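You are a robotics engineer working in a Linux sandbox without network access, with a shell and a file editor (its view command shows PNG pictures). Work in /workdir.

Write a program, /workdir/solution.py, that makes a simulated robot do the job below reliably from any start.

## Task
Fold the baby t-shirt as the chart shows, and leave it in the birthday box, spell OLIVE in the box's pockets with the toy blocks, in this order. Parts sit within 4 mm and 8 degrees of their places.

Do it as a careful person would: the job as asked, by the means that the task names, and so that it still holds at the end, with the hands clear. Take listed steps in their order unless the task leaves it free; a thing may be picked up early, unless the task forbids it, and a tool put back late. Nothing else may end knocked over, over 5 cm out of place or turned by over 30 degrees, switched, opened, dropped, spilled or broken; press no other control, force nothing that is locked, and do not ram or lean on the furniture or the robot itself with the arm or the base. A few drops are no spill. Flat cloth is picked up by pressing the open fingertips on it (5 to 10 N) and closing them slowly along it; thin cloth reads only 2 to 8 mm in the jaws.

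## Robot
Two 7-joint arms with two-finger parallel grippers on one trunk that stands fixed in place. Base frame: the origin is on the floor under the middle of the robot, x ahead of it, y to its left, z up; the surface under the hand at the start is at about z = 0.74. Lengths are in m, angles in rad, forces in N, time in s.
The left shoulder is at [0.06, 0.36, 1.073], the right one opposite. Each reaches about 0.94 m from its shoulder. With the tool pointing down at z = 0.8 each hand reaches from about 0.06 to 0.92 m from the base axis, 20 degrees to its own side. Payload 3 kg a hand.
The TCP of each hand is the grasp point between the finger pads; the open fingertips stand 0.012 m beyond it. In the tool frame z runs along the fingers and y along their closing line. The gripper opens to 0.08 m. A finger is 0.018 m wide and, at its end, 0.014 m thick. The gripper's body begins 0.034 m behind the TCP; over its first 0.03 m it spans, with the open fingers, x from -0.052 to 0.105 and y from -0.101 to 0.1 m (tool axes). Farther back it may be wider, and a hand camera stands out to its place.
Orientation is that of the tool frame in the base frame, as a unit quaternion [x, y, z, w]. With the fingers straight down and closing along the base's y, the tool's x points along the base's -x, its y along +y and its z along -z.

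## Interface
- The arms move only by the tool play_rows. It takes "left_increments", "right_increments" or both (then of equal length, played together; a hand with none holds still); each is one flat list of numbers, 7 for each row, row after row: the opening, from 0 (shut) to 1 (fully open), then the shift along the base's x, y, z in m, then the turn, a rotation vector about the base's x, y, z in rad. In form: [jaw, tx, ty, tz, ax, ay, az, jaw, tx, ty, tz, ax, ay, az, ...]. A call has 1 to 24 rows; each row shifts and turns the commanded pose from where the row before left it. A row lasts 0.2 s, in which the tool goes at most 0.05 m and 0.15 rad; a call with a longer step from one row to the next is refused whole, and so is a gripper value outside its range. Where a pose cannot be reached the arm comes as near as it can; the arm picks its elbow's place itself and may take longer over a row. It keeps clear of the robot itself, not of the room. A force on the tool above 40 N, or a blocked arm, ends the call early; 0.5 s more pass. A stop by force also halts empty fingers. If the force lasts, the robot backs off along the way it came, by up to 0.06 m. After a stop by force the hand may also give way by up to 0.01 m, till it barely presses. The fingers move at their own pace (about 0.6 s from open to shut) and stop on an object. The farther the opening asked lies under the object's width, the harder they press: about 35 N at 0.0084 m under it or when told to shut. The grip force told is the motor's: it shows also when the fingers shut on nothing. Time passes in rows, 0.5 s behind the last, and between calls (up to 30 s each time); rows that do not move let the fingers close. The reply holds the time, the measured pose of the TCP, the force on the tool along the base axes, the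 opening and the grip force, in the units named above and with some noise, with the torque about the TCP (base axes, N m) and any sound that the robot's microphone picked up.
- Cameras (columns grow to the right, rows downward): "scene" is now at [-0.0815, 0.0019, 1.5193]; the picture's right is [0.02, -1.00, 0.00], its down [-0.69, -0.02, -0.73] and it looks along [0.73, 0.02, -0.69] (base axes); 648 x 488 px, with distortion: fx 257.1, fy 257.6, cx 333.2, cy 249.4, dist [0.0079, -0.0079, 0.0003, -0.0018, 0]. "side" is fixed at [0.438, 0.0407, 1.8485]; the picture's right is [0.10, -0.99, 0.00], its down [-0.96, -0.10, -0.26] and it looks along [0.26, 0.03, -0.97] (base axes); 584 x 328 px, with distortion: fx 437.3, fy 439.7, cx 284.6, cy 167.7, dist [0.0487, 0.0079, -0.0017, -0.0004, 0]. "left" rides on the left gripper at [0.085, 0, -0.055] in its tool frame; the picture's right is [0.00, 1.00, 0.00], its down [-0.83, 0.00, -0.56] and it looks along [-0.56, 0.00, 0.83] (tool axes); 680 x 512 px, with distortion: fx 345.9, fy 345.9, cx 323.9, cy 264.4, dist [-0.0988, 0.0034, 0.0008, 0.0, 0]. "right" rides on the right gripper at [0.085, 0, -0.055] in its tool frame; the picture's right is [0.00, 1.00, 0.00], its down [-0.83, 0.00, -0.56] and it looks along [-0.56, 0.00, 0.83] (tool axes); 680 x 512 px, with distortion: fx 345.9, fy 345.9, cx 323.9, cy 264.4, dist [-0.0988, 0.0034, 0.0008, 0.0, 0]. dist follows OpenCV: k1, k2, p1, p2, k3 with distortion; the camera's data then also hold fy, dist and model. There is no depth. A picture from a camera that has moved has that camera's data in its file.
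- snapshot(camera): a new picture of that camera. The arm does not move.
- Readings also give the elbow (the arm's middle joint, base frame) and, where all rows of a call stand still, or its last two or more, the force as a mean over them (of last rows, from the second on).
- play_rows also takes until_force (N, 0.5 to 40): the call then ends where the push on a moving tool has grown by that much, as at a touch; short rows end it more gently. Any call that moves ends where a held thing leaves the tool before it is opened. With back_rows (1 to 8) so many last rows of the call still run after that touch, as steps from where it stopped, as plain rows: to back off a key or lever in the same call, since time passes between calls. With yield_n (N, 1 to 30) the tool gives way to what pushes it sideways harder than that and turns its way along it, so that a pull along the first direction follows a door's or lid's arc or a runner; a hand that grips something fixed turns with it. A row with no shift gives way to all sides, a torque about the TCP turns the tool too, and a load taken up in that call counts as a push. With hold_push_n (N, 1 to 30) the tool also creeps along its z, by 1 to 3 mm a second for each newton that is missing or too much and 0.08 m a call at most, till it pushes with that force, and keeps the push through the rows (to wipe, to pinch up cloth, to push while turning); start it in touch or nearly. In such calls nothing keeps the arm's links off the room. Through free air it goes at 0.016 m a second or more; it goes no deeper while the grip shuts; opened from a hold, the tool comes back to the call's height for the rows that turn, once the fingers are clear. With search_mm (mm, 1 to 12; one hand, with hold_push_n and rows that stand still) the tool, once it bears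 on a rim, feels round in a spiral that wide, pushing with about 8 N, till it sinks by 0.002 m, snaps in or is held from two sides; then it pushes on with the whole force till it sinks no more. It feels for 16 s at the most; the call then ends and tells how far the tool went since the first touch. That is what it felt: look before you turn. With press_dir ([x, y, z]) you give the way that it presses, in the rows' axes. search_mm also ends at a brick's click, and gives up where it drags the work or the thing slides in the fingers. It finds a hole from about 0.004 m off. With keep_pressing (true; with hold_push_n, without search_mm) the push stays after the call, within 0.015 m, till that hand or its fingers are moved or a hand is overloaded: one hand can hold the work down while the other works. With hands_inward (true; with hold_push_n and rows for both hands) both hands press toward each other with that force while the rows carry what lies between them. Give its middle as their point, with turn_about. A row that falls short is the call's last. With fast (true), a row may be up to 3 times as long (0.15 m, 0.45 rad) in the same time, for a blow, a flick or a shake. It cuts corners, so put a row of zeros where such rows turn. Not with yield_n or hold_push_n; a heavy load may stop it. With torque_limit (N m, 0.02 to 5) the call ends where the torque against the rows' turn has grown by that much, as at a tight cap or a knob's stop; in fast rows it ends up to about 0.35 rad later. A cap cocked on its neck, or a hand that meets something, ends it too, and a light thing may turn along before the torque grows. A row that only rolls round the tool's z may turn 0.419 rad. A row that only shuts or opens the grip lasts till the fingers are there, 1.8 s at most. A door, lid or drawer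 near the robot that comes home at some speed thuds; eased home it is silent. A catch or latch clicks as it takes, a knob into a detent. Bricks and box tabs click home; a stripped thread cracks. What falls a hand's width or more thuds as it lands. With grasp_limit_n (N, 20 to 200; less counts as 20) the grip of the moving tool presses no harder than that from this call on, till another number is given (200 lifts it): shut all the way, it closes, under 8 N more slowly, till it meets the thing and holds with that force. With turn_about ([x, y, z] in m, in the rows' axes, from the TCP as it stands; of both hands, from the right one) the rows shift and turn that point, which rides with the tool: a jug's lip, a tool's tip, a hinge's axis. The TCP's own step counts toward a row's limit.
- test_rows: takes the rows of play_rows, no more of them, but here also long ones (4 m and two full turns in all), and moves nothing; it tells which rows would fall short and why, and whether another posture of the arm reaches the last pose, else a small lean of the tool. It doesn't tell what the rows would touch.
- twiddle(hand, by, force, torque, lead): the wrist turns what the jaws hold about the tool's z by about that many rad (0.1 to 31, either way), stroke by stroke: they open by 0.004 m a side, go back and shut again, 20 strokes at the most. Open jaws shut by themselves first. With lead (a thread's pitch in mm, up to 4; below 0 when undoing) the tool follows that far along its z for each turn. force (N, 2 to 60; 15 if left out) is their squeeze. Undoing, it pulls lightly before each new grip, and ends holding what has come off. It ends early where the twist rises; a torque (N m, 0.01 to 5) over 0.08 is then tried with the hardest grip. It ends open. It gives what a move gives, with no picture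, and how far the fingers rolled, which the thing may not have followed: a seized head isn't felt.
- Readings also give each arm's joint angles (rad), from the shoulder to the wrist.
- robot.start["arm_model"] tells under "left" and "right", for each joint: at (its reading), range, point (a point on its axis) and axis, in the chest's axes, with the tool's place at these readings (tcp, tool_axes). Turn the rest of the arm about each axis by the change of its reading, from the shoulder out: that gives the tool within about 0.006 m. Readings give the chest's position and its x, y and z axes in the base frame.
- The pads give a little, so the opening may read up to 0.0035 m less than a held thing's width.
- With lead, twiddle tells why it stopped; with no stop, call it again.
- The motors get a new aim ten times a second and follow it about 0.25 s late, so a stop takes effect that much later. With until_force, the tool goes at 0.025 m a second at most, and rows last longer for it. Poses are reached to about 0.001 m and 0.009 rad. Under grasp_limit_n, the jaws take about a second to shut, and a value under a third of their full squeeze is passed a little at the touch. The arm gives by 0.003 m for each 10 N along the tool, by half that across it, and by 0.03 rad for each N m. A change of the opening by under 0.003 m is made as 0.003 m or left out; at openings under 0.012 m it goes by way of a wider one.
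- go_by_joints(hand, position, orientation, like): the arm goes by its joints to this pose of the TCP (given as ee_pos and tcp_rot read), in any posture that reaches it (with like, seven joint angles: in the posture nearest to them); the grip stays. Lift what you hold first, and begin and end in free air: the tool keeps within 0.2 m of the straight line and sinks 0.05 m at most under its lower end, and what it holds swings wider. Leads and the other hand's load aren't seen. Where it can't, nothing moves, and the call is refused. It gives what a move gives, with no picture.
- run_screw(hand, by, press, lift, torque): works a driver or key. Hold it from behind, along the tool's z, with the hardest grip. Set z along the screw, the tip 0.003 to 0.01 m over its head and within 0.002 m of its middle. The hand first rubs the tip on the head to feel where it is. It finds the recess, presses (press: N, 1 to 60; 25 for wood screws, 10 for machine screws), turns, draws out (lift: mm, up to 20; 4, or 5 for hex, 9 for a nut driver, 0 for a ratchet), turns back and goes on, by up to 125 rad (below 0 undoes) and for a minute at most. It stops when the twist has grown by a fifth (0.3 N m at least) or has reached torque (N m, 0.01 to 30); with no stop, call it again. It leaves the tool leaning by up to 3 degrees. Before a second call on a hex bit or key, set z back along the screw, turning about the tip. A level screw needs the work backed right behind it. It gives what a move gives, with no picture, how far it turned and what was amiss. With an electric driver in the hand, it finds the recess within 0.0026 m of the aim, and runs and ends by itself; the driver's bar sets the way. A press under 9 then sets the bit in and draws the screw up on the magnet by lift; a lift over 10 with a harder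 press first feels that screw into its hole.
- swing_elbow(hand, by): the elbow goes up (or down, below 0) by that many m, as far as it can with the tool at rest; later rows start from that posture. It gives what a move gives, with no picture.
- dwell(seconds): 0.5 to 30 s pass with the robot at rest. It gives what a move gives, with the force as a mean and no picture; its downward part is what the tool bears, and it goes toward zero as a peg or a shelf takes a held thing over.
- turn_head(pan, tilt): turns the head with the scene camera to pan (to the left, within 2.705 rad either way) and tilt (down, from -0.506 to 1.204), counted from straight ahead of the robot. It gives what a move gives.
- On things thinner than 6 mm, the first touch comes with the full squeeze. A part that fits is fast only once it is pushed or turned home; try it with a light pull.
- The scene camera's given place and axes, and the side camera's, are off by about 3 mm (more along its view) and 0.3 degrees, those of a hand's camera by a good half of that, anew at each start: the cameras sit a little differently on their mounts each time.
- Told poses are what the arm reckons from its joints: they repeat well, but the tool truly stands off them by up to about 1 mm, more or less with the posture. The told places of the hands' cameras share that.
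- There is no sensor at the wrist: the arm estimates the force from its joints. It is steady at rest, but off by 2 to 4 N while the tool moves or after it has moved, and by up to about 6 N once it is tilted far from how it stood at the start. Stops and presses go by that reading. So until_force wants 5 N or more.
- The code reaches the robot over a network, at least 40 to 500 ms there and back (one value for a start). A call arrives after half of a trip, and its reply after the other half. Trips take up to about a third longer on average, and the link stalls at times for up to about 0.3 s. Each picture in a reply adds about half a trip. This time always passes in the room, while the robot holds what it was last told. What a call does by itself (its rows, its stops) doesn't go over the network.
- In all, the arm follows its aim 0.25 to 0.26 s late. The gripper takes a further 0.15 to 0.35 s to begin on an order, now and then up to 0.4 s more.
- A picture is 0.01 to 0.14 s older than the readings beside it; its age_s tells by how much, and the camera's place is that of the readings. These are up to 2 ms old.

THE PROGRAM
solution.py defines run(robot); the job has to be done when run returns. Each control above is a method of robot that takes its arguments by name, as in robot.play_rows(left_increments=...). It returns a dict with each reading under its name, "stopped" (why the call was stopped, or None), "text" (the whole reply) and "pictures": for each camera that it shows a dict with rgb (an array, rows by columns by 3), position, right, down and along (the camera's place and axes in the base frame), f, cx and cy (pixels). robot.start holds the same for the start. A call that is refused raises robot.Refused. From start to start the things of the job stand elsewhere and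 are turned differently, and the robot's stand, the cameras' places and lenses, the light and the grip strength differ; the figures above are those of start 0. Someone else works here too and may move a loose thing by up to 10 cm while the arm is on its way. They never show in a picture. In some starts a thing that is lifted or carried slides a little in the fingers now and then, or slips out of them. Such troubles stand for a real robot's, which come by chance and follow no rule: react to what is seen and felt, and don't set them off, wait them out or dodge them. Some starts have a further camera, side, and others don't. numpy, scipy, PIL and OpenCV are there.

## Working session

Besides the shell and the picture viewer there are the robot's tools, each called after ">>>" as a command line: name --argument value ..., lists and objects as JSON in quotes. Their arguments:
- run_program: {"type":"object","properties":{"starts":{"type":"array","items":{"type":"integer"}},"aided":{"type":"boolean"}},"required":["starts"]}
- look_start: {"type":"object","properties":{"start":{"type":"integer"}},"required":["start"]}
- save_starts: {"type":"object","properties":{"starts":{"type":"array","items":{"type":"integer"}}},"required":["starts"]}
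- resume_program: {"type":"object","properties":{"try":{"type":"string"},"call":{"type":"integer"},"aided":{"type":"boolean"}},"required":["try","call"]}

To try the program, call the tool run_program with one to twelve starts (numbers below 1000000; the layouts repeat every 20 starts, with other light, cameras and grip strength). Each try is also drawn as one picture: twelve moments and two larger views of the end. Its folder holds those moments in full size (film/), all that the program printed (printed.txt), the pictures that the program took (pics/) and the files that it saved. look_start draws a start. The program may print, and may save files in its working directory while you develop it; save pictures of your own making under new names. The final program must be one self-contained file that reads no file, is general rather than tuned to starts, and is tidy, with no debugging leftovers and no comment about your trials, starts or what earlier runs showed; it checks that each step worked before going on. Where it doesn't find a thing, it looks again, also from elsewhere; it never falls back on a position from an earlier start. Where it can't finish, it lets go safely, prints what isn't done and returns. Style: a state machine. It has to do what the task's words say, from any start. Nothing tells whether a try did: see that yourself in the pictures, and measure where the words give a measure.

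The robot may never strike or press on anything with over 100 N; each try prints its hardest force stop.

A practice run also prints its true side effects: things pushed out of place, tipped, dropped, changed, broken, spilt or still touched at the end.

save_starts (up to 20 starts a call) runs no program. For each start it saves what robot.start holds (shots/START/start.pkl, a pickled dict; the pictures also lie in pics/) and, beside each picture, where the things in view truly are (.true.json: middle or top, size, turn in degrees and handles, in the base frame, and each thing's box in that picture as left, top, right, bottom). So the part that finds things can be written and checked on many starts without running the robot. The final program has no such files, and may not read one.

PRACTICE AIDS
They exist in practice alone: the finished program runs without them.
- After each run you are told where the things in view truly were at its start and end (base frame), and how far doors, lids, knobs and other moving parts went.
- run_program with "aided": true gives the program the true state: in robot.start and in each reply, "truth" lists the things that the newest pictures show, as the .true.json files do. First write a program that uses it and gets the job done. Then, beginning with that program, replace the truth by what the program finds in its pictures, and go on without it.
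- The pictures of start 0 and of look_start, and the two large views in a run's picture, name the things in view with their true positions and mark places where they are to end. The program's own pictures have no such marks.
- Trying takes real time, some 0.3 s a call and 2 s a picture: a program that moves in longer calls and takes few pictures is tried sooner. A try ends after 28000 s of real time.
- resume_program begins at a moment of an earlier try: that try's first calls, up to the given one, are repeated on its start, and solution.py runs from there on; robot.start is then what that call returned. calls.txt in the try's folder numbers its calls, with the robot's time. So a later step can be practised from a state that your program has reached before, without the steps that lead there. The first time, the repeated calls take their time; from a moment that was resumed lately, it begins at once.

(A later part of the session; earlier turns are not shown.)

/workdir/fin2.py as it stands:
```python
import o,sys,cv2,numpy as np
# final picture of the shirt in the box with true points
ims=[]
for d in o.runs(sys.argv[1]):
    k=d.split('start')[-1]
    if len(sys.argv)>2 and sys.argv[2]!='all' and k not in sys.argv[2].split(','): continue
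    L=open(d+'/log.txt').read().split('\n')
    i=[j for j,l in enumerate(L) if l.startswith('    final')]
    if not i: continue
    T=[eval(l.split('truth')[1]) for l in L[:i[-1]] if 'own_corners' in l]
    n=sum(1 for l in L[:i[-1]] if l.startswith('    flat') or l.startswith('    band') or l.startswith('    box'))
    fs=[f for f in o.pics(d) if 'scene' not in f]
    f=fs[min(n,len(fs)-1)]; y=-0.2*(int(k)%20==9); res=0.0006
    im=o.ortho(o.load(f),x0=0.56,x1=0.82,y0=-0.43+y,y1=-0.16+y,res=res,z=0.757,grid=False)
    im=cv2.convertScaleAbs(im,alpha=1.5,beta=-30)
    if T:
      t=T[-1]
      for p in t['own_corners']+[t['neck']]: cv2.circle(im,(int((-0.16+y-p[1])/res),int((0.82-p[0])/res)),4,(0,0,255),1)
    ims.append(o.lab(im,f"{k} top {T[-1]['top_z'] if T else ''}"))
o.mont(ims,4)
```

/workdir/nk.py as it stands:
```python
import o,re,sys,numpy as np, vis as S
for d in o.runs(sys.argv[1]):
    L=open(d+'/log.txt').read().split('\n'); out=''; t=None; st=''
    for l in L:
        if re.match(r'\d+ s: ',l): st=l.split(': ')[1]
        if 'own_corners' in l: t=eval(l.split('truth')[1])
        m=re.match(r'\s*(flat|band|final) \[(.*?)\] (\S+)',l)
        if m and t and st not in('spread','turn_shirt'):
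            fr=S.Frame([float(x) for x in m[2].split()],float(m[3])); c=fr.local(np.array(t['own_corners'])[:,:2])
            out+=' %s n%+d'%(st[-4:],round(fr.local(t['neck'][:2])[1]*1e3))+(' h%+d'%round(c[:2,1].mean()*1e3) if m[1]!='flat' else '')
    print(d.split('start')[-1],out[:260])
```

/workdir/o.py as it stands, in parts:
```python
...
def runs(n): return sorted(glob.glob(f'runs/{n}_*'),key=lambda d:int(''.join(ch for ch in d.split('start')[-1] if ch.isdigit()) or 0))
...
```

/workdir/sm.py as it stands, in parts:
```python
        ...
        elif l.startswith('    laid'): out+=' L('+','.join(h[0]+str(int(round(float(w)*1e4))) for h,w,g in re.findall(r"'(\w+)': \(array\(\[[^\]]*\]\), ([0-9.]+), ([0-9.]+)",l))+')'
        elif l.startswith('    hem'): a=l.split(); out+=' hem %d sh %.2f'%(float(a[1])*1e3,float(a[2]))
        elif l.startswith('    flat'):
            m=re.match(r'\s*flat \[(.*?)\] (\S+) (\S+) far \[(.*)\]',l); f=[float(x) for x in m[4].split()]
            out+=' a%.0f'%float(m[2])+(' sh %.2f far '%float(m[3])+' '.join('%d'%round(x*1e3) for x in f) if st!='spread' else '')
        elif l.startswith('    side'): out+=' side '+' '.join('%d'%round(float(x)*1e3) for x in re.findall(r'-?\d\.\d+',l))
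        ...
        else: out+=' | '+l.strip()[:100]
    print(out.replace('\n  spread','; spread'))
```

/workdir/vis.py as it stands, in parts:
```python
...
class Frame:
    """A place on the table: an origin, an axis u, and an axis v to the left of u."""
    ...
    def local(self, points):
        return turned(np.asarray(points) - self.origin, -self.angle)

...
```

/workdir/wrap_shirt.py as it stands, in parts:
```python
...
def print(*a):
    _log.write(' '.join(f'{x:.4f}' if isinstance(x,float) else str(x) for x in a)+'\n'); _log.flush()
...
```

>>> run_program --starts '[0,1,2,3,4,5,6,8,10,9,29,49]' --aided true

```text
start 0: the program ran to its end; ended at 319 s after 126 calls; force stops 0; side effects: wj tee is still touched; picture: runs/025_start0/film.png
truly, at the start (base frame, m): birthday box top [0.69, -0.3, 0.744], turned -90.0 degrees; baby t-shirt middle [0.769, 0.098, 0.761], its own corners (two of the hem, then the upper outer ends) [[0.739, 0.003, 0.742], [0.78, 0.033, 0.762], [0.884, 0.055, 0.743], [0.702, 0.172, 0.741]], the middle of its top edge [0.86, 0.1, 0.748], 27% lying open; red toy block middle [0.803, 0.412, 0.756], turned -82.0 degrees; orange toy block middle [0.664, 0.36, 0.756], turned -122.0 degrees; green toy block middle [0.767, 0.355, 0.756], turned -94.0 degrees; blue toy block middle [0.732, 0.478, 0.756], turned -71.0 degrees; purple toy block middle [0.638, 0.447, 0.756], turned -115.0 degrees; birthday box middle [0.725, -0.3, 0.757], turned -90.0 degrees; folding chart middle [1.048, -0.005, 0.873], turned -86.0 degrees
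truly, at the end (base frame, m): birthday box top [0.691, -0.306, 0.744], turned -89.0 degrees; baby t-shirt middle [0.711, 0.043, 0.743], its own corners (two of the hem, then the upper outer ends) [[0.797, -0.093, 0.759], [0.61, -0.149, 0.745], [0.5, 0.101, 0.738], [0.905, 0.149, 0.748]], the middle of its top edge [0.694, 0.2, 0.742], 97% lying open; red toy block middle [0.803, 0.412, 0.756], turned -82.0 degrees; orange toy block middle [0.664, 0.36, 0.756], turned -122.0 degrees; green toy block middle [0.767, 0.355, 0.756], turned -94.0 degrees; blue toy block middle [0.732, 0.478, 0.756], turned -71.0 degrees; purple toy block middle [0.638, 0.447, 0.756], turned -115.0 degrees; birthday box middle [0.726, -0.305, 0.757], turned -89.0 degrees; folding chart middle [1.048, -0.005, 0.873], turned -86.0 degrees

start 1: the program ran to its end; ended at 257 s after 96 calls; force stops 0; side effects: none; picture: runs/025_start1/film.png
truly, at the start (base frame, m): birthday box top [0.69, -0.3, 0.744], turned -90.0 degrees; baby t-shirt middle [0.769, 0.097, 0.761], its own corners (two of the hem, then the upper outer ends) [[0.739, 0.002, 0.742], [0.781, 0.033, 0.762], [0.884, 0.055, 0.743], [0.702, 0.171, 0.741]], the middle of its top edge [0.86, 0.099, 0.748], 27% lying open; red toy block middle [0.809, 0.44, 0.756], turned -116.0 degrees; orange toy block middle [0.739, 0.314, 0.756], turned -159.0 degrees; green toy block middle [0.874, 0.474, 0.756], turned -92.0 degrees; blue toy block middle [0.812, 0.368, 0.756], turned -36.0 degrees; purple toy block middle [0.615, 0.444, 0.756], turned -104.0 degrees; birthday box middle [0.725, -0.3, 0.757], turned -90.0 degrees
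truly, at the end (base frame, m): birthday box top [0.69, -0.3, 0.744], turned -90.0 degrees; baby t-shirt middle [0.674, -0.271, 0.759], its own corners (two of the hem, then the upper outer ends) [[0.725, -0.265, 0.753], [0.742, -0.323, 0.748], [0.695, -0.231, 0.764], [0.682, -0.287, 0.759]], the middle of its top edge [0.769, -0.267, 0.746], 27% lying open; red toy block middle [0.809, 0.44, 0.756], turned -116.0 degrees; orange toy block middle [0.739, 0.314, 0.756], turned -159.0 degrees; green toy block middle [0.874, 0.474, 0.756], turned -92.0 degrees; blue toy block middle [0.812, 0.368, 0.756], turned -36.0 degrees; purple toy block middle [0.615, 0.444, 0.756], turned -104.0 degrees; birthday box middle [0.725, -0.3, 0.757], turned -90.0 degrees

start 2: the program ran to its end; ended at 267 s after 111 calls; force stops 0; side effects: none; picture: runs/025_start2/film.png
truly, at the start (base frame, m): birthday box top [0.69, -0.3, 0.744], turned -90.0 degrees; baby t-shirt middle [0.769, 0.097, 0.761], its own corners (two of the hem, then the upper outer ends) [[0.739, 0.002, 0.742], [0.781, 0.033, 0.762], [0.884, 0.055, 0.743], [0.702, 0.171, 0.741]], the middle of its top edge [0.86, 0.099, 0.748], 27% lying open; red toy block middle [0.852, 0.311, 0.756], turned -55.0 degrees; orange toy block middle [0.735, 0.345, 0.756], turned -96.0 degrees; green toy block middle [0.903, 0.421, 0.756], turned -66.0 degrees; blue toy block middle [0.823, 0.408, 0.756], turned -44.0 degrees; purple toy block middle [0.628, 0.421, 0.756], turned -77.0 degrees; birthday box middle [0.725, -0.3, 0.757], turned -90.0 degrees
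truly, at the end (base frame, m): birthday box top [0.69, -0.3, 0.744], turned -90.0 degrees; baby t-shirt middle [0.671, -0.264, 0.757], its own corners (two of the hem, then the upper outer ends) [[0.725, -0.247, 0.75], [0.743, -0.329, 0.751], [0.665, -0.205, 0.754], [0.694, -0.291, 0.758]], the middle of its top edge [0.771, -0.248, 0.746], 30% lying open; red toy block middle [0.852, 0.311, 0.756], turned -55.0 degrees; orange toy block middle [0.735, 0.345, 0.756], turned -96.0 degrees; green toy block middle [0.903, 0.421, 0.756], turned -66.0 degrees; blue toy block middle [0.823, 0.408, 0.756], turned -44.0 degrees; purple toy block middle [0.628, 0.421, 0.756], turned -77.0 degrees; birthday box middle [0.725, -0.3, 0.757], turned -90.0 degrees

start 3: the program ran to its end; ended at 236 s after 87 calls; force stops 0; side effects: none; picture: runs/025_start3/film.png
truly, at the start (base frame, m): birthday box top [0.69, -0.3, 0.744], turned -90.0 degrees; baby t-shirt middle [0.769, 0.097, 0.761], its own corners (two of the hem, then the upper outer ends) [[0.739, 0.002, 0.742], [0.781, 0.033, 0.762], [0.884, 0.055, 0.743], [0.702, 0.171, 0.741]], the middle of its top edge [0.86, 0.099, 0.748], 27% lying open; red toy block middle [0.702, 0.294, 0.756], turned -90.0 degrees; orange toy block middle [0.568, 0.457, 0.756], turned -143.0 degrees; green toy block middle [0.865, 0.318, 0.756], turned -85.0 degrees; blue toy block middle [0.753, 0.294, 0.756], turned -72.0 degrees; purple toy block middle [0.754, 0.365, 0.756], turned -99.0 degrees
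truly, at the end (base frame, m): birthday box top [0.69, -0.3, 0.744], turned -90.0 degrees; baby t-shirt middle [0.665, -0.266, 0.76], its own corners (two of the hem, then the upper outer ends) [[0.725, -0.253, 0.749], [0.706, -0.309, 0.745], [0.679, -0.218, 0.754], [0.705, -0.317, 0.762]], the middle of its top edge [0.766, -0.266, 0.746], 27% lying open; red toy block middle [0.702, 0.294, 0.756], turned -90.0 degrees; orange toy block middle [0.568, 0.457, 0.756], turned -143.0 degrees; green toy block middle [0.865, 0.318, 0.756], turned -85.0 degrees; blue toy block middle [0.753, 0.294, 0.756], turned -72.0 degrees; purple toy block middle [0.754, 0.365, 0.756], turned -99.0 degrees; birthday box middle [0.725, -0.3, 0.757], turned -90.0 degrees

start 4: the program ran to its end; ended at 243 s after 84 calls; force stops 0; side effects: none; picture: runs/025_start4/film.png
truly, at the start (base frame, m): birthday box top [0.69, -0.3, 0.744], turned -90.0 degrees; baby t-shirt middle [0.769, 0.097, 0.761], its own corners (two of the hem, then the upper outer ends) [[0.739, 0.002, 0.742], [0.781, 0.033, 0.762], [0.884, 0.055, 0.743], [0.702, 0.171, 0.741]], the middle of its top edge [0.86, 0.099, 0.748], 27% lying open; red toy block middle [0.719, 0.331, 0.756], turned -79.0 degrees; orange toy block middle [0.581, 0.294, 0.756], turned -93.0 degrees; green toy block middle [0.908, 0.329, 0.756], turned -85.0 degrees; blue toy block middle [0.604, 0.453, 0.756], turned -32.0 degrees; purple toy block middle [0.747, 0.459, 0.756], turned -68.0 degrees; birthday box middle [0.725, -0.3, 0.757], turned -90.0 degrees
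truly, at the end (base frame, m): birthday box top [0.688, -0.3, 0.744], turned -90.0 degrees; baby t-shirt middle [0.669, -0.265, 0.758], its own corners (two of the hem, then the upper outer ends) [[0.731, -0.235, 0.752], [0.731, -0.312, 0.748], [0.679, -0.214, 0.757], [0.696, -0.301, 0.759]], the middle of its top edge [0.762, -0.258, 0.746], 28% lying open; red toy block middle [0.719, 0.331, 0.756], turned -79.0 degrees; orange toy block middle [0.581, 0.294, 0.756], turned -93.0 degrees; green toy block middle [0.908, 0.329, 0.756], turned -85.0 degrees; blue toy block middle [0.604, 0.453, 0.756], turned -32.0 degrees; purple toy block middle [0.747, 0.459, 0.756], turned -68.0 degrees; birthday box middle [0.723, -0.3, 0.757], turned -90.0 degrees

start 5: the program ran to its end; ended at 224 s after 88 calls; force stops 0; side effects: none; picture: runs/025_start5/film.png
truly, at the start (base frame, m): birthday box top [0.69, -0.3, 0.744], turned -90.0 degrees; baby t-shirt middle [0.769, 0.098, 0.761], its own corners (two of the hem, then the upper outer ends) [[0.739, 0.003, 0.742], [0.78, 0.033, 0.762], [0.884, 0.055, 0.743], [0.702, 0.172, 0.741]], the middle of its top edge [0.86, 0.1, 0.748], 27% lying open; red toy block middle [0.926, 0.3, 0.756], turned -120.0 degrees; orange toy block middle [0.6, 0.441, 0.756], turned -102.0 degrees; green toy block middle [0.824, 0.295, 0.756], turned -95.0 degrees; blue toy block middle [0.643, 0.323, 0.756], turned -51.0 degrees; purple toy block middle [0.757, 0.379, 0.756], turned -141.0 degrees; birthday box middle [0.725, -0.3, 0.757], turned -90.0 degrees
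truly, at the end (base frame, m): birthday box top [0.69, -0.3, 0.744], turned -90.0 degrees; baby t-shirt middle [0.67, -0.262, 0.758], its own corners (two of the hem, then the upper outer ends) [[0.733, -0.228, 0.751], [0.752, -0.327, 0.76], [0.677, -0.215, 0.757], [0.685, -0.295, 0.755]], the middle of its top edge [0.754, -0.23, 0.745], 28% lying open; red toy block middle [0.926, 0.3, 0.756], turned -120.0 degrees; orange toy block middle [0.6, 0.441, 0.756], turned -102.0 degrees; green toy block middle [0.824, 0.295, 0.756], turned -95.0 degrees; blue toy block middle [0.643, 0.323, 0.756], turned -51.0 degrees; purple toy block middle [0.757, 0.379, 0.756], turned -141.0 degrees; birthday box middle [0.725, -0.3, 0.757], turned -90.0 degrees

start 6: the program ran to its end; ended at 323 s after 115 calls; force stops 0; side effects: none; picture: runs/025_start6/film.png
truly, at the start (base frame, m): birthday box top [0.69, -0.3, 0.744], turned -90.0 degrees; baby t-shirt middle [0.769, 0.098, 0.761], its own corners (two of the hem, then the upper outer ends) [[0.739, 0.003, 0.742], [0.78, 0.033, 0.762], [0.884, 0.055, 0.743], [0.702, 0.172, 0.741]], the middle of its top edge [0.86, 0.1, 0.748], 27% lying open; red toy block middle [0.762, 0.28, 0.756], turned -82.0 degrees; orange toy block middle [0.587, 0.352, 0.756], turned -96.0 degrees; green toy block middle [0.85, 0.3, 0.756], turned -49.0 degrees; blue toy block middle [0.7, 0.328, 0.756], turned -46.0 degrees; purple toy block middle [0.751, 0.391, 0.756], turned -112.0 degrees; birthday box middle [0.725, -0.3, 0.757], turned -90.0 degrees
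truly, at the end (base frame, m): birthday box top [0.689, -0.3, 0.744], turned -90.0 degrees; baby t-shirt middle [0.668, -0.264, 0.758], its own corners (two of the hem, then the upper outer ends) [[0.744, -0.24, 0.75], [0.734, -0.31, 0.748], [0.677, -0.219, 0.769], [0.689, -0.284, 0.755]], the middle of its top edge [0.762, -0.249, 0.746], 27% lying open; red toy block middle [0.762, 0.28, 0.756], turned -82.0 degrees; orange toy block middle [0.587, 0.352, 0.756], turned -96.0 degrees; green toy block middle [0.85, 0.3, 0.756], turned -49.0 degrees; blue toy block middle [0.7, 0.328, 0.756], turned -46.0 degrees; purple toy block middle [0.751, 0.391, 0.756], turned -112.0 degrees; birthday box middle [0.724, -0.3, 0.757], turned -90.0 degrees

start 8: the program ran to its end; ended at 228 s after 83 calls; force stops 0; side effects: none; picture: runs/025_start8/film.png
truly, at the start (base frame, m): birthday box top [0.69, -0.3, 0.744], turned -90.0 degrees; baby t-shirt middle [0.769, 0.097, 0.761], its own corners (two of the hem, then the upper outer ends) [[0.739, 0.002, 0.742], [0.781, 0.033, 0.762], [0.884, 0.055, 0.743], [0.702, 0.171, 0.741]], the middle of its top edge [0.86, 0.099, 0.748], 27% lying open; red toy block middle [0.715, 0.296, 0.756], turned -51.0 degrees; orange toy block middle [0.708, 0.357, 0.756], turned -93.0 degrees; green toy block middle [0.867, 0.342, 0.756], turned -102.0 degrees; blue toy block middle [0.857, 0.442, 0.756], turned -43.0 degrees; purple toy block middle [0.79, 0.461, 0.756], turned -96.0 degrees; birthday box middle [0.725, -0.3, 0.757], turned -90.0 degrees
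truly, at the end (base frame, m): birthday box top [0.69, -0.3, 0.744], turned -90.0 degrees; baby t-shirt middle [0.675, -0.266, 0.758], its own corners (two of the hem, then the upper outer ends) [[0.736, -0.261, 0.751], [0.746, -0.333, 0.752], [0.703, -0.221, 0.758], [0.703, -0.297, 0.765]], the middle of its top edge [0.763, -0.252, 0.746], 27% lying open; red toy block middle [0.715, 0.296, 0.756], turned -51.0 degrees; orange toy block middle [0.708, 0.357, 0.756], turned -93.0 degrees; green toy block middle [0.867, 0.342, 0.756], turned -102.0 degrees; blue toy block middle [0.857, 0.442, 0.756], turned -43.0 degrees; purple toy block middle [0.79, 0.461, 0.756], turned -96.0 degrees; birthday box middle [0.725, -0.3, 0.757], turned -90.0 degrees

start 10: the program ran to its end; ended at 324 s after 113 calls; force stops 0; side effects: none; picture: runs/025_start10/film.png
truly, at the start (base frame, m): birthday box top [0.69, -0.3, 0.744], turned -90.0 degrees; baby t-shirt middle [0.769, 0.098, 0.761], its own corners (two of the hem, then the upper outer ends) [[0.739, 0.003, 0.742], [0.78, 0.033, 0.762], [0.884, 0.055, 0.743], [0.702, 0.172, 0.741]], the middle of its top edge [0.86, 0.1, 0.748], 27% lying open; red toy block middle [0.785, 0.329, 0.756], turned -59.0 degrees; orange toy block middle [0.661, 0.353, 0.756], turned -101.0 degrees; green toy block middle [0.944, 0.369, 0.756], turned -50.0 degrees; blue toy block middle [0.599, 0.433, 0.756], turned -4.0 degrees; purple toy block middle [0.725, 0.413, 0.756], turned -114.0 degrees
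truly, at the end (base frame, m): birthday box top [0.69, -0.3, 0.744], turned -90.0 degrees; baby t-shirt middle [0.668, -0.27, 0.76], its own corners (two of the hem, then the upper outer ends) [[0.728, -0.241, 0.745], [0.738, -0.351, 0.752], [0.687, -0.235, 0.757], [0.688, -0.312, 0.763]], the middle of its top edge [0.762, -0.266, 0.746], 28% lying open; red toy block middle [0.785, 0.329, 0.756], turned -59.0 degrees; orange toy block middle [0.661, 0.353, 0.756], turned -101.0 degrees; green toy block middle [0.944, 0.369, 0.756], turned -50.0 degrees; blue toy block middle [0.599, 0.433, 0.756], turned -4.0 degrees; purple toy block middle [0.725, 0.413, 0.756], turned -114.0 degrees; birthday box middle [0.725, -0.3, 0.757], turned -90.0 degrees

start 9: the program ran to its end; ended at 422 s after 160 calls; force stops 0; side effects: none; picture: runs/025_start9/film.png
truly, at the start (base frame, m): birthday box top [0.69, -0.5, 0.744], turned -90.0 degrees; baby t-shirt middle [0.769, -0.103, 0.761], its own corners (two of the hem, then the upper outer ends) [[0.739, -0.198, 0.742], [0.78, -0.167, 0.762], [0.884, -0.145, 0.743], [0.702, -0.029, 0.741]], the middle of its top edge [0.86, -0.101, 0.748], 27% lying open; red toy block middle [0.75, 0.15, 0.756], turned -89.0 degrees; orange toy block middle [0.593, 0.129, 0.756], turned -155.0 degrees; green toy block middle [0.827, 0.268, 0.756], turned -83.0 degrees; blue toy block middle [0.693, 0.092, 0.756], turned -37.0 degrees; purple toy block middle [0.675, 0.244, 0.756], turned -118.0 degrees
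truly, at the end (base frame, m): birthday box top [0.69, -0.5, 0.744], turned -90.0 degrees; baby t-shirt middle [0.744, -0.121, 0.744], its own corners (two of the hem, then the upper outer ends) [[0.622, -0.302, 0.742], [0.845, -0.293, 0.742], [0.922, -0.026, 0.753], [0.544, -0.039, 0.745]], the middle of its top edge [0.748, 0.034, 0.742], 96% lying open; red toy block middle [0.75, 0.15, 0.756], turned -89.0 degrees; orange toy block middle [0.593, 0.129, 0.756], turned -155.0 degrees; green toy block middle [0.827, 0.268, 0.756], turned -83.0 degrees; blue toy block middle [0.693, 0.092, 0.756], turned -37.0 degrees; purple toy block middle [0.675, 0.244, 0.756], turned -118.0 degrees; folding chart middle [1.014, -0.157, 0.873], turned -97.0 degrees; birthday box middle [0.725, -0.5, 0.757], turned -90.0 degrees

start 29: the program ran to its end; ended at 217 s after 83 calls; force stops 0; side effects: none; picture: runs/025_start29/film.png
truly, at the start (base frame, m): birthday box top [0.69, -0.5, 0.744], turned -90.0 degrees; baby t-shirt middle [0.769, -0.103, 0.761], its own corners (two of the hem, then the upper outer ends) [[0.739, -0.198, 0.742], [0.78, -0.167, 0.762], [0.884, -0.145, 0.743], [0.702, -0.029, 0.741]], the middle of its top edge [0.86, -0.101, 0.748], 27% lying open; red toy block middle [0.75, 0.15, 0.756], turned -89.0 degrees; orange toy block middle [0.593, 0.129, 0.756], turned -155.0 degrees; green toy block middle [0.827, 0.268, 0.756], turned -83.0 degrees; blue toy block middle [0.693, 0.092, 0.756], turned -37.0 degrees; purple toy block middle [0.675, 0.244, 0.756], turned -118.0 degrees; birthday box middle [0.725, -0.5, 0.757], turned -90.0 degrees
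truly, at the end (base frame, m): birthday box top [0.69, -0.5, 0.744], turned -90.0 degrees; baby t-shirt middle [0.687, -0.501, 0.76], its own corners (two of the hem, then the upper outer ends) [[0.747, -0.458, 0.753], [0.753, -0.528, 0.751], [0.699, -0.448, 0.759], [0.719, -0.544, 0.765]], the middle of its top edge [0.77, -0.52, 0.748], 27% lying open; red toy block middle [0.75, 0.15, 0.756], turned -89.0 degrees; orange toy block middle [0.593, 0.129, 0.756], turned -155.0 degrees; green toy block middle [0.827, 0.268, 0.756], turned -83.0 degrees; blue toy block middle [0.693, 0.092, 0.756], turned -37.0 degrees; purple toy block middle [0.675, 0.244, 0.756], turned -118.0 degrees; birthday box middle [0.725, -0.5, 0.757], turned -90.0 degrees

start 49: the program ran to its end; ended at 268 s after 109 calls; force stops 0; side effects: none; picture: runs/025_start49/film.png
truly, at the start (base frame, m): birthday box top [0.69, -0.5, 0.744], turned -90.0 degrees; baby t-shirt middle [0.769, -0.103, 0.761], its own corners (two of the hem, then the upper outer ends) [[0.739, -0.198, 0.742], [0.78, -0.167, 0.762], [0.884, -0.145, 0.743], [0.702, -0.029, 0.741]], the middle of its top edge [0.86, -0.101, 0.748], 27% lying open; red toy block middle [0.75, 0.15, 0.756], turned -89.0 degrees; orange toy block middle [0.593, 0.129, 0.756], turned -155.0 degrees; green toy block middle [0.827, 0.268, 0.756], turned -83.0 degrees; blue toy block middle [0.693, 0.092, 0.756], turned -37.0 degrees; purple toy block middle [0.675, 0.244, 0.756], turned -118.0 degrees
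truly, at the end (base frame, m): birthday box top [0.69, -0.5, 0.744], turned -90.0 degrees; baby t-shirt middle [0.686, -0.504, 0.76], its own corners (two of the hem, then the upper outer ends) [[0.753, -0.446, 0.752], [0.751, -0.54, 0.751], [0.708, -0.456, 0.768], [0.707, -0.533, 0.762]], the middle of its top edge [0.773, -0.527, 0.747], 27% lying open; red toy block middle [0.75, 0.15, 0.756], turned -89.0 degrees; orange toy block middle [0.593, 0.129, 0.756], turned -155.0 degrees; green toy block middle [0.827, 0.268, 0.756], turned -83.0 degrees; blue toy block middle [0.693, 0.092, 0.756], turned -37.0 degrees; purple toy block middle [0.675, 0.244, 0.756], turned -118.0 degrees; birthday box middle [0.725, -0.5, 0.757], turned -90.0 degrees
```

```bash
cd /workdir; python3 - <<'E'
s=open('sm.py').read()
s=s.replace("""out+=' hem %d sh %.2f'%(float(a[1])*1e3,float(a[2]))""","""out+=' h%d s%.2f'%(float(a[1])*1e3,float(a[2]))+('U' if a[-1]=='True' else '')""")
s=s.replace("if st!='spread' else '')","if st not in('spread','turn_shirt') else '')")
s=s.replace("""print(out.replace('\\n  spread','; spread'))""","""print(out.replace('\\n  spread',';S').replace('\\n  turn_shirt',';T').replace('\\n  draw_in','\\n  D').replace('turn_',''))""")
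open('sm.py','w').write(s)
E
python3 sm.py 025 all | cut -c1-330; python3 nk.py 025; python3 fin2.py 025
```

```text
== 0
  open_heap P(l17,r34);S a97 h190 s0.62;T a95 P(l18,r0) | a pinch missed the cloth;T a95 P(l19,r37);S a100 h236 s0.91U;T a92 P(l19,r18);S a102 h189 s0.74;T a92 P(l20,r16);S a94 h248 s1.00U;T a96 P(l16,r25);S a100 h207 s0.87;T a94 P(l22,r17);S a90 h246 s0.96U;T a89 P(l20,r25);S a100 h209 s0.89;T a91 P(l19,r18);S a97 h236 s0.97U;T
== 1
  open_heap P(l19,r34);S a94 h194 s0.70;T a97 P(l19,r21);S a95 h244 s0.99U;T a96 P(l17,r25);S a98 h246 s1.00 side 190 118 78 69 P(l0,r21) | a pinch missed the cloth;S a98 h246 s1.00 side 192 116 78 69 P(l0,r25) | a pinch missed the cloth;S a99 h242 s1.00 side 191 113 78 69 P(l19,r29)
  D a101 sh 1.00 far 71 68 65 63 53 51
  D a97 sh 0.96 far 84 81 73 68 58 55 side 196 118 74 83 P(l21,r19)
  strip a92 L346 W 143 144 141 139 135 134 135
  strip a22 L344 W 142 144 140 139 135 134 138 P(l21,r29)
  packet a24 L169 W 140 144 144 144 143 146 146
  packet a174 L179 W 146 146 146 145 142 146 145 P(l53,r63) L(l50,r59)
  check a-0 L182 W 152 152 152 150 145 146 145 B 0.1549 | print [0.0005 0.0047]
== 2
  open_heap P(l18,r38);S a104 h195 s0.66;T a93 P(l21,r21);S a99 h232 s0.98U;T a93 P(l18,r18);S a100 h231 s0.98;T a91 P(l21,r21);S a100 h219 s0.88U;T a94 P(l18,r18);S a93 h236 s0.97 side 186 108 78 69 P(l18,r32)
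  D a95 sh 0.98 far 71 68 66 64 60 57
  D a91 sh 0.96 far 77 76 73 72 71 66 side 198 118 77 76 P(l24,r24)
  strip a88 L344 W 133 137 135 138 138 136 133 | STOP 83 stopped in row 2 (left hand): the arm was blocked (forearm on the other arm); the commanded  | stopped in row 2 (left hand): the arm was blocked (forearm on the other arm); the commanded pose is 
  strip a23 L348 W 133 138 134 137 141 140 138 P(l32,r24)
  packet a24 L168 W 148 150 150 150 147 147 147
  packet a172 L174 W 153 152 152 149 146 146 147 P(l66,r59) L(l63,r56)
  check a3 L189 W 148 172 171 164 157 150 143 B 0.1747 | print [-0.001  0.01 ]
== 3
  open_heap P(l19,r42);S a104 h202 s0.67;T a92 P(l19,r23);S a97 h242 s1.00U;T a90 P(l15,r27);S a98 h240 s1.00 side 190 115 78 69 P(l19,r23)
  D a98 sh 0.96 far 64 65 66 66 64 64
  D a89 sh 0.94 far 69 72 71 73 73 68 side 198 119 81 74 P(l23,r23)
  strip a89 L347 W 127 134 137 140 141 136 130 | STOP 58 stopped in row 1 (left hand): the arm was blocked (arm near the other arm); the commanded po | stopped in row 1 (left hand): the arm was blocked (arm near the other arm); the commanded pose is no
  strip a24 L348 W 129 136 137 138 140 139 137 P(l30w,r19)
  packet a24 L171 W 132 131 134 137 140 142 147
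  packet a174 L177 W 141 136 136 139 140 140 145 P(l65,r61) L(l65,r61)
  check a1 L190 W 140 143 143 139 137 145 143 B 0.1479 | print [0.0016 0.0034]
== 4
  open_heap P(l20,r35w);S a103 h215 s0.80;T a95 P(l20,r16);S a96 h221 s0.87U;T a93 P(l23,r12);S a93 h245 s1.00 side 189 115 78 69 P(l20,r23)
  D a94 sh 0.84 far 74 74 72 72 70 65
  D a93 sh 0.96 far 80 79 76 74 73 68 side 197 118 74 75 P(l23,r23)
  strip a92 L345 W 136 142 141 141 141 137 136
  strip a24 L346 W 138 142 141 143 144 141 142 P(l27,r27)
  packet a24 L169 W 147 145 150 150 149 152 153
  packet a171 L176 W 150 149 150 150 148 150 152 P(l62,r66) L(l62,r62)
  check a1 L180 W 145 164 156 156 154 149 152 B 0.1643 | print [0.0006 0.0075]
== 5
  open_heap P(l18,r42w);S a99 h210 s0.73;T a94 P(l23,r21);S a95 h239 s1.00U;T a92 P(l21,r31);S a98 h242 s1.00 side 188 117 78 69 P(l23w,r26)
  D a98 sh 0.96 far 68 67 66 65 63 63
  D a92 sh 1.00 far 73 75 72 72 69 68 side 192 117 78 74 P(l26,r21)
  strip a91 L348 W 133 139 140 142 143 140 135 | STOP 58 stopped in row 12 (right hand): the arm was blocked; the commanded pose is now the measured  | stopped in row 12 (right hand): the arm was blocked; the commanded pose is now the measured one | STOP 60 stopped in row 3 (left hand): the arm was blocked (arm near the other ar
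  strip a25 L350 W 136 141 142 145 146 145 144 P(l29,r23)
  packet a24 L169 W 142 145 147 148 148 149 150
  packet a173 L175 W 146 147 149 149 148 149 149 P(l83,r57) L(l73,r49)
  check a1 L180 W 170 169 166 161 156 150 147 B 0.1719 | print [-0.008   0.0207]
== 6
  open_heap P(l16,r31);S a103 h194 s0.63;T a93 P(l18,r16);S a99 h224 s0.88U;T a95 P(l18,r18);S a96 h222 s0.92;T a97;T a95 P(l21,r18);S a98 h227 s0.89U;T a92 P(l18,r13);S a94 h244 s1.00 side 190 114 78 69 P(l18,r29)
  D a94 sh 1.00 far 62 62 62 62 59 56
  D a94 sh 0.99 far 70 72 70 68 67 65 side 196 118 81 77 P(l21,r21)
  strip a93 L349 W 135 142 142 143 141 139 138
  strip a23 L345 W 135 142 142 141 141 141 142 P(l26,r23)
  packet a22 L169 W 144 148 150 151 149 149 147
  packet a175 L176 W 148 150 154 153 150 149 146 P(l57,r60) L(l52,r60)
  check a2 L176 W 148 155 153 151 146 146 144 B 0.1574 | print [-0.0035  0.0125]
== 8
  open_heap P(l19,r41);S a105 h185 s0.67;T a93 P(l19,r22);S a97 h248 s1.00U;T a94 P(l19,r26);S a96 h242 s1.00 side 182 118 78 69 P(l19,r22)
  D a97 sh 1.00 far 74 70 68 68 63 63
  D a94 sh 0.96 far 81 78 75 72 68 66 side 196 117 75 77 P(l26,r22)
  strip a90 L346 W 145 146 144 143 144 140 136
  strip a22 L345 W 145 146 143 142 143 141 139 P(l26,r22)
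  packet a21 L169 W 151 150 151 152 149 150 151
  packet a175 L176 W 153 152 154 152 149 148 150 P(l78,r59) L(l70,r59)
  check a2 L176 W 156 152 150 148 147 151 149 B 0.1578 | print [-0.0012  0.0087]
== 9
  open_heap P(l18,r38w);S a105 h188 s0.57;T a94 P(l18,r18);S a106 h225 s0.81U;T a92 P(l21,r18);S a102 h231 s0.93;T a93 P(l21,r24);S a102 h243 s1.00U;T a93 P(l21,r24);S a105 h206 s0.74;T a94 P(l24,r24);S a102 h243 s0.97U;T a92 P(l18,r21);S a106 h194 s0.69;T a96 P(l18,r18);S a100 h248 s0.98U;T a93 P(l21,r18);S a105 h199 s0.75;T a9
== 10
  open_heap P(l14,r38w);S a99 h198 s0.67;T a94 P(l17,r17);S a98 h220 s0.86U;T a93 P(l18,r20);S a95 h233 s0.95;T a95 P(l22,r19);S a99 h236 s1.00U;T a94 P(l18,r17);S a95 h242 s1.00 side 189 116 78 69 P(l20,r24)
  D a95 sh 1.00 far 63 63 63 60 57 52
  D a94 sh 0.98 far 70 71 68 65 62 54 side 196 119 82 83 P(l18,r22)
  strip a91 L345 W 136 140 142 141 141 136 131 | STOP 84 stopped in row 2 (left hand): the arm was blocked (arm near the other arm); the commanded po | stopped in row 2 (left hand): the arm was blocked (arm near the other arm); the commanded pose is no
  strip a22 L347 W 137 143 143 141 139 138 132 P(l36w,r28)
  packet a24 L164 W 140 141 141 143 145 147 150
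  packet a175 L169 W 141 141 143 143 144 146 150 P(l55,r55) L(l53,r53)
  check a-3 L179 W 160 162 159 158 154 152 151 B 0.1650 | print [-0.0039  0.007 ]
== 29
  open_heap P(l13,r38);S a108 h188 s0.55;T a92 P(l16,r22);S a102 h247 s0.96U;T a93 P(l19,r26);S a102 h236 s0.99 side 186 117 78 69 P(l16,r22)
  D a104 sh 0.78 far 77 74 71 69 65 60
  D a91 sh 0.98 far 83 81 77 74 73 68 side 196 115 74 74 P(l19,r22)
  strip a87 L337 W 136 138 135 139 136 137 132
  strip a19 L342 W 136 138 135 137 138 139 134 P(l19,r19)
  packet a20 L164 W 135 136 137 140 143 146 148
  packet a175 L158 W 138 139 139 140 143 144 146 P(r35) L(r35)
  check a1 L180 W 144 149 150 148 144 141 144 B 0.1555 | print [ 0.0034 -0.0072]
== 49
  open_heap P(l15,r41);S a112 h241 s0.90;T a95 P(l22,r19);S a102 h222 s0.91U;T a92 P(l19,r19);S a100 h241 s0.92;T a95 P(l26,r26);S a106 h234 s0.99U;T a93 P(l19,r19);S a101 h248 s0.93 side 190 117 78 69 P(l19,r22)
  D a102 sh 0.62 far 73 72 72 72 70 66
  D a91 sh 0.99 far 80 78 75 74 74 71 side 195 118 75 71 P(l22,r22)
  strip a90 L343 W 131 137 137 140 141 140 134
  strip a20 L345 W 132 136 136 138 140 140 138 P(l26,r30)
  packet a19 L165 W 133 130 137 139 141 143 144
  packet a174 L171 W 138 137 138 139 140 142 143 P(r41) L(r41)
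  check a-0 L183 W 149 154 152 150 141 137 138 B 0.1578 | print [ 0.0021 -0.0115]
0 
1  w_in n-1 w_in n-9 trip n+7 h+17 trip n+5 h+18 cket n+3 h+22 cket n+7 h+26 heck n+5 h-23
2  w_in n+3 w_in n-1 trip n+9 h+5 trip n+5 h+6 cket n-6 h+15 cket n-6 h+17 heck n+16 h-23
3  w_in n+5 w_in n+0 trip n+5 h+1 trip n+2 h+5 cket n+5 h+12 cket n-1 h+9 heck n-2 h-16
4  w_in n+3 w_in n-1 trip n+9 h+8 trip n+6 h+11 cket n-2 h+18 cket n+0 h+19 heck n+6 h-9
5  w_in n+1 w_in n-4 trip n+2 h+6 trip n-4 h+6 cket n-8 h+11 cket n-5 h+15 heck n+32 h-15
6  w_in n+3 w_in n-6 trip n-4 h+10 trip n-3 h+13 cket n-11 h+22 cket n-13 h+20 heck n+12 h-14
8  w_in n+2 w_in n-4 trip n+7 h+6 trip n+8 h+9 cket n+1 h+17 cket n-1 h+13 heck n+9 h-35
9 
10  w_in n+1 w_in n-5 trip n+0 h+14 trip n-3 h+15 cket n-1 h+14 cket n-1 h+15 heck n+10 h-22
29  w_in n+4 w_in n-2 trip n+15 h+2 trip n+14 h-1 cket n+12 h-1 cket n+11 h+1 heck n-21 h+6
49  w_in n+1 w_in n-3 trip n+8 h+2 trip n+8 h+2 cket n+9 h+9 cket n+8 h+9 heck n-23 h+11
```

View /workdir/v/a.png

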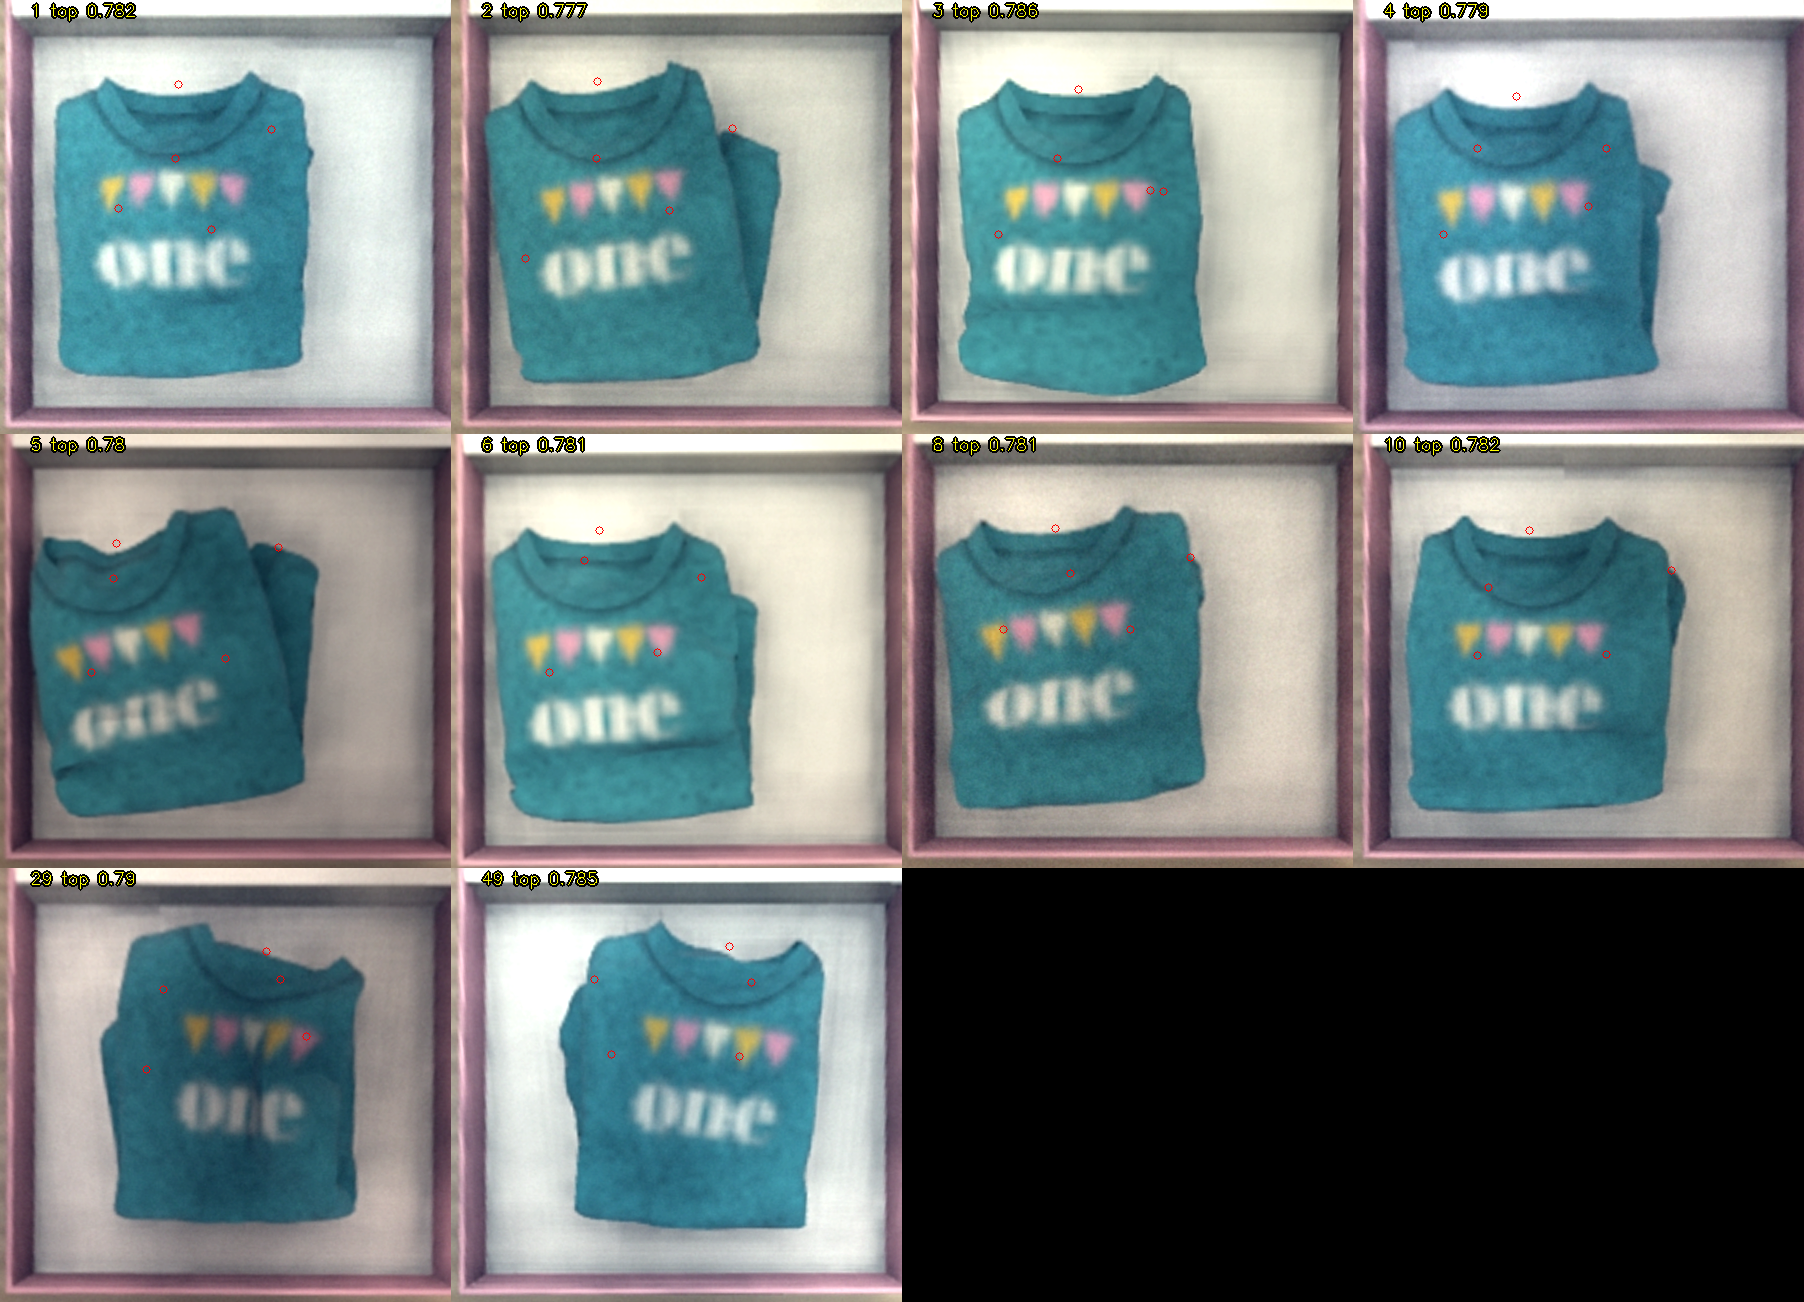

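```bash
cd /workdir && cat > sk.py <<'E'
import o,re,sys,numpy as np, vis as S
for run in sys.argv[1:]:
  for d in o.runs(run):
    try: L=open(d+'/log.txt').read().split('\n')
    except: continue
    t=None; rec=[]; b=None; st=''
    for l in L:
        if re.match(r'\d+ s: ',l): st=l.split(': ')[1]
        if 'own_corners' in l: t=eval(l.split('truth')[1])
        if l.startswith('    pinch') and st in('turn_packet','flip'): b=[int(round(float(w)*1e4)) for h,w,g in re.findall(r"'(\w+)': \(array\(\[[^\]]*\]\), ([0-9.]+), ([0-9.]+)",l)]; z=re.findall(r"array\(\[[^,]*,[^,]*,([^,]*),",l)
        m=re.match(r'\s*(band|final) \[(.*?)\] (\S+) length (\S+)',l)
        if m and t:
            fr=S.Frame([float(x) for x in m[2].split()],float(m[3])); c=fr.local(np.array(t['own_corners'])[:,:2]); n=fr.local(t['neck'][:2])
            rec.append((m[1],(n[1]-c[:2,1].mean())*1e3,(n[0]-c[:2,0].mean())*1e3,float(m[4])*1e3,t['top_z'],l.split(']')[-1]))
            if m[1]=='final': break
    if rec and rec[-1][0]=='final' and len(rec)>2:
        p,f=rec[-2],rec[-1]
        print(d[5:],'bites',b,'z',[round(float(x)*1e3-740) for x in z],'rel before %+d after %+d  d %+d | gap %d -> %d  L %d -> %d top %.3f B%s'%(-p[1],f[1],f[1]+p[1],p[2],f[2],p[3],f[3],f[4],f[5]))
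E
python3 sk.py 016 017 018 022 023 025; grep -n "FOLD_\|pinch(" e_shirt_022.py e_shirt_016.py | head -20
```

```text
018_start0 bites [22, 58] z [22, 22] rel before +38 after -27  d -66 | gap 9 -> 76  L 175 -> 235 top 0.802 B 0.1890
018_start1 bites [21, 50] z [23, 22] rel before +25 after -35  d -60 | gap 12 -> 33  L 183 -> 193 top 0.784 B 0.1804
018_start2 bites [49, 53] z [23, 23] rel before +3 after +5  d +2 | gap 2 -> 23  L 170 -> 177 top 0.780 B 0.1710
018_start3 bites [68, 65] z [22, 23] rel before +16 after +7  d -9 | gap 14 -> 55  L 183 -> 193 top 0.785 B 0.1729
018_start4 bites [43, 62] z [24, 22] rel before +14 after -18  d -32 | gap 2 -> 34  L 178 -> 184 top 0.782 B 0.1708
018_start5 bites [57, 70] z [23, 22] rel before +14 after +6  d -8 | gap 21 -> 59  L 179 -> 185 top 0.782 B 0.1757
018_start6 bites [39, 49] z [23, 23] rel before +31 after +45  d +13 | gap 0 -> 30  L 176 -> 180 top 0.781 B 0.1655
018_start8 bites [22, 48] z [21, 22] rel before +33 after +3  d -30 | gap 8 -> 31  L 178 -> 188 top 0.783 B 0.1719
018_start9 bites [32] z [22] rel before +10 after -12  d -22 | gap 13 -> 16  L 166 -> 176 top 0.792 B 0.1584
018_start10 bites [18, 59] z [23, 22] rel before +36 after -11  d -47 | gap 21 -> 75  L 180 -> 219 top 0.788 B 0.1784
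018_start49 bites [41] z [23] rel before +16 after -16  d -33 | gap 15 -> 28  L 172 -> 175 top 0.785 B 0.1564
023_start2 bites [63, 59] z [22, 26] rel before -15 after +0  d +15 | gap 3 -> 42  L 171 -> 187 top 0.790 B 0.1529
023_start4 bites [74, 70] z [25, 22] rel before +12 after +17  d +5 | gap 3 -> 34  L 178 -> 184 top 0.779 B 0.1577
023_start5 bites [73, 65] z [22, 22] rel before -3 after +26  d +29 | gap 15 -> 32  L 174 -> 180 top 0.779 B 0.1536
023_start6 bites [49, 60] z [23, 23] rel before +29 after +30  d +1 | gap 0 -> 19  L 175 -> 176 top 0.779 B 0.1621
023_start10 bites [34, 46] z [21, 25] rel before +13 after +0  d -13 | gap 29 -> 34  L 170 -> 159 top 0.798 B 0.1548
023_start49 bites [41] z [25] rel before +29 after +24  d -5 | gap 58 -> 10  L 161 -> 164 top 0.786 B 0.1452
025_start1 bites [53, 63] z [25, 24] rel before +19 after +27  d +7 | gap 10 -> 35  L 179 -> 182 top 0.782 B 0.1549
025_start2 bites [66, 59] z [23, 23] rel before +22 after +38  d +15 | gap 2 -> 38  L 173 -> 189 top 0.777 B 0.1747
025_start3 bites [65, 61] z [22, 23] rel before +10 after +13  d +3 | gap 14 -> 50  L 177 -> 189 top 0.786 B 0.1479
025_start4 bites [62, 66] z [23, 23] rel before +19 after +14  d -4 | gap 4 -> 31  L 175 -> 179 top 0.779 B 0.1643
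025_start5 bites [83, 57] z [22, 24] rel before +20 after +47  d +26 | gap 1 -> 12  L 175 -> 180 top 0.780 B 0.1719
025_start6 bites [57, 60] z [24, 23] rel before +32 after +25  d -7 | gap 2 -> 23  L 176 -> 176 top 0.781 B 0.1574
025_start8 bites [78, 59] z [24, 23] rel before +14 after +44  d +29 | gap 2 -> 23  L 176 -> 175 top 0.781 B 0.1578
025_start10 bites [55, 55] z [24, 25] rel before +16 after +31  d +15 | gap -5 -> 27  L 169 -> 178 top 0.782 B 0.1650
025_start29 bites [35] z [24] rel before -9 after -27  d -17 | gap 5 -> 19  L 157 -> 179 top 0.790 B 0.1555
025_start49 bites [41] z [23] rel before +0 after -33  d -34 | gap -2 -> 21  L 170 -> 183 top 0.785 B 0.1578
e_shirt_022.py:30:    FOLD_INSET, FOLD_OPENING, END_LEAN = 0.006, 0.35, 15
e_shirt_022.py:93:    def pinch(self, poses, opening=0.3):
e_shirt_022.py:133:        self.pinch({"left": pose(sleeve, ON_CLOTH, -90, (0, 10)), "right": pose(hem, ON_CLOTH, 90, (0, -10))})
e_shirt_022.py:158:        self.pinch({h: grips[h] for h in hands})
e_shirt_022.py:216:        self.pinch(side_by_side(frame, grips, 0.758, 8))
e_shirt_022.py:244:        fold = np.mean([end_at(points, v, -1) for v in across]) + self.FOLD_INSET
e_shirt_022.py:253:        self.pinch(at(frame, fold, 0.76), self.FOLD_OPENING)
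e_shirt_016.py:83:    def pinch(self, poses, opening=0.3):
e_shirt_016.py:128:        self.pinch(side_by_side(frame, np.stack([stations, side * reaches], -1), ON_CLOTH))
e_shirt_016.py:136:        self.pinch({"left": pose(sleeve, ON_CLOTH, -90, (0, 10)), "right": pose(hem, ON_CLOTH, 90, (0, -10))})
e_shirt_016.py:221:        self.pinch(side_by_side(frame, np.stack([hems, across], -1), 0.758, 8))
e_shirt_016.py:231:    FOLD_INSET, FOLD_OPENING, END_LEAN = 0.012, 0.45, 15
e_shirt_016.py:245:        fold = np.mean([end_at(points, v, -1) for v in across]) + self.FOLD_INSET
e_shirt_016.py:255:        self.pinch(at(frame, fold, 0.76), self.FOLD_OPENING)
```

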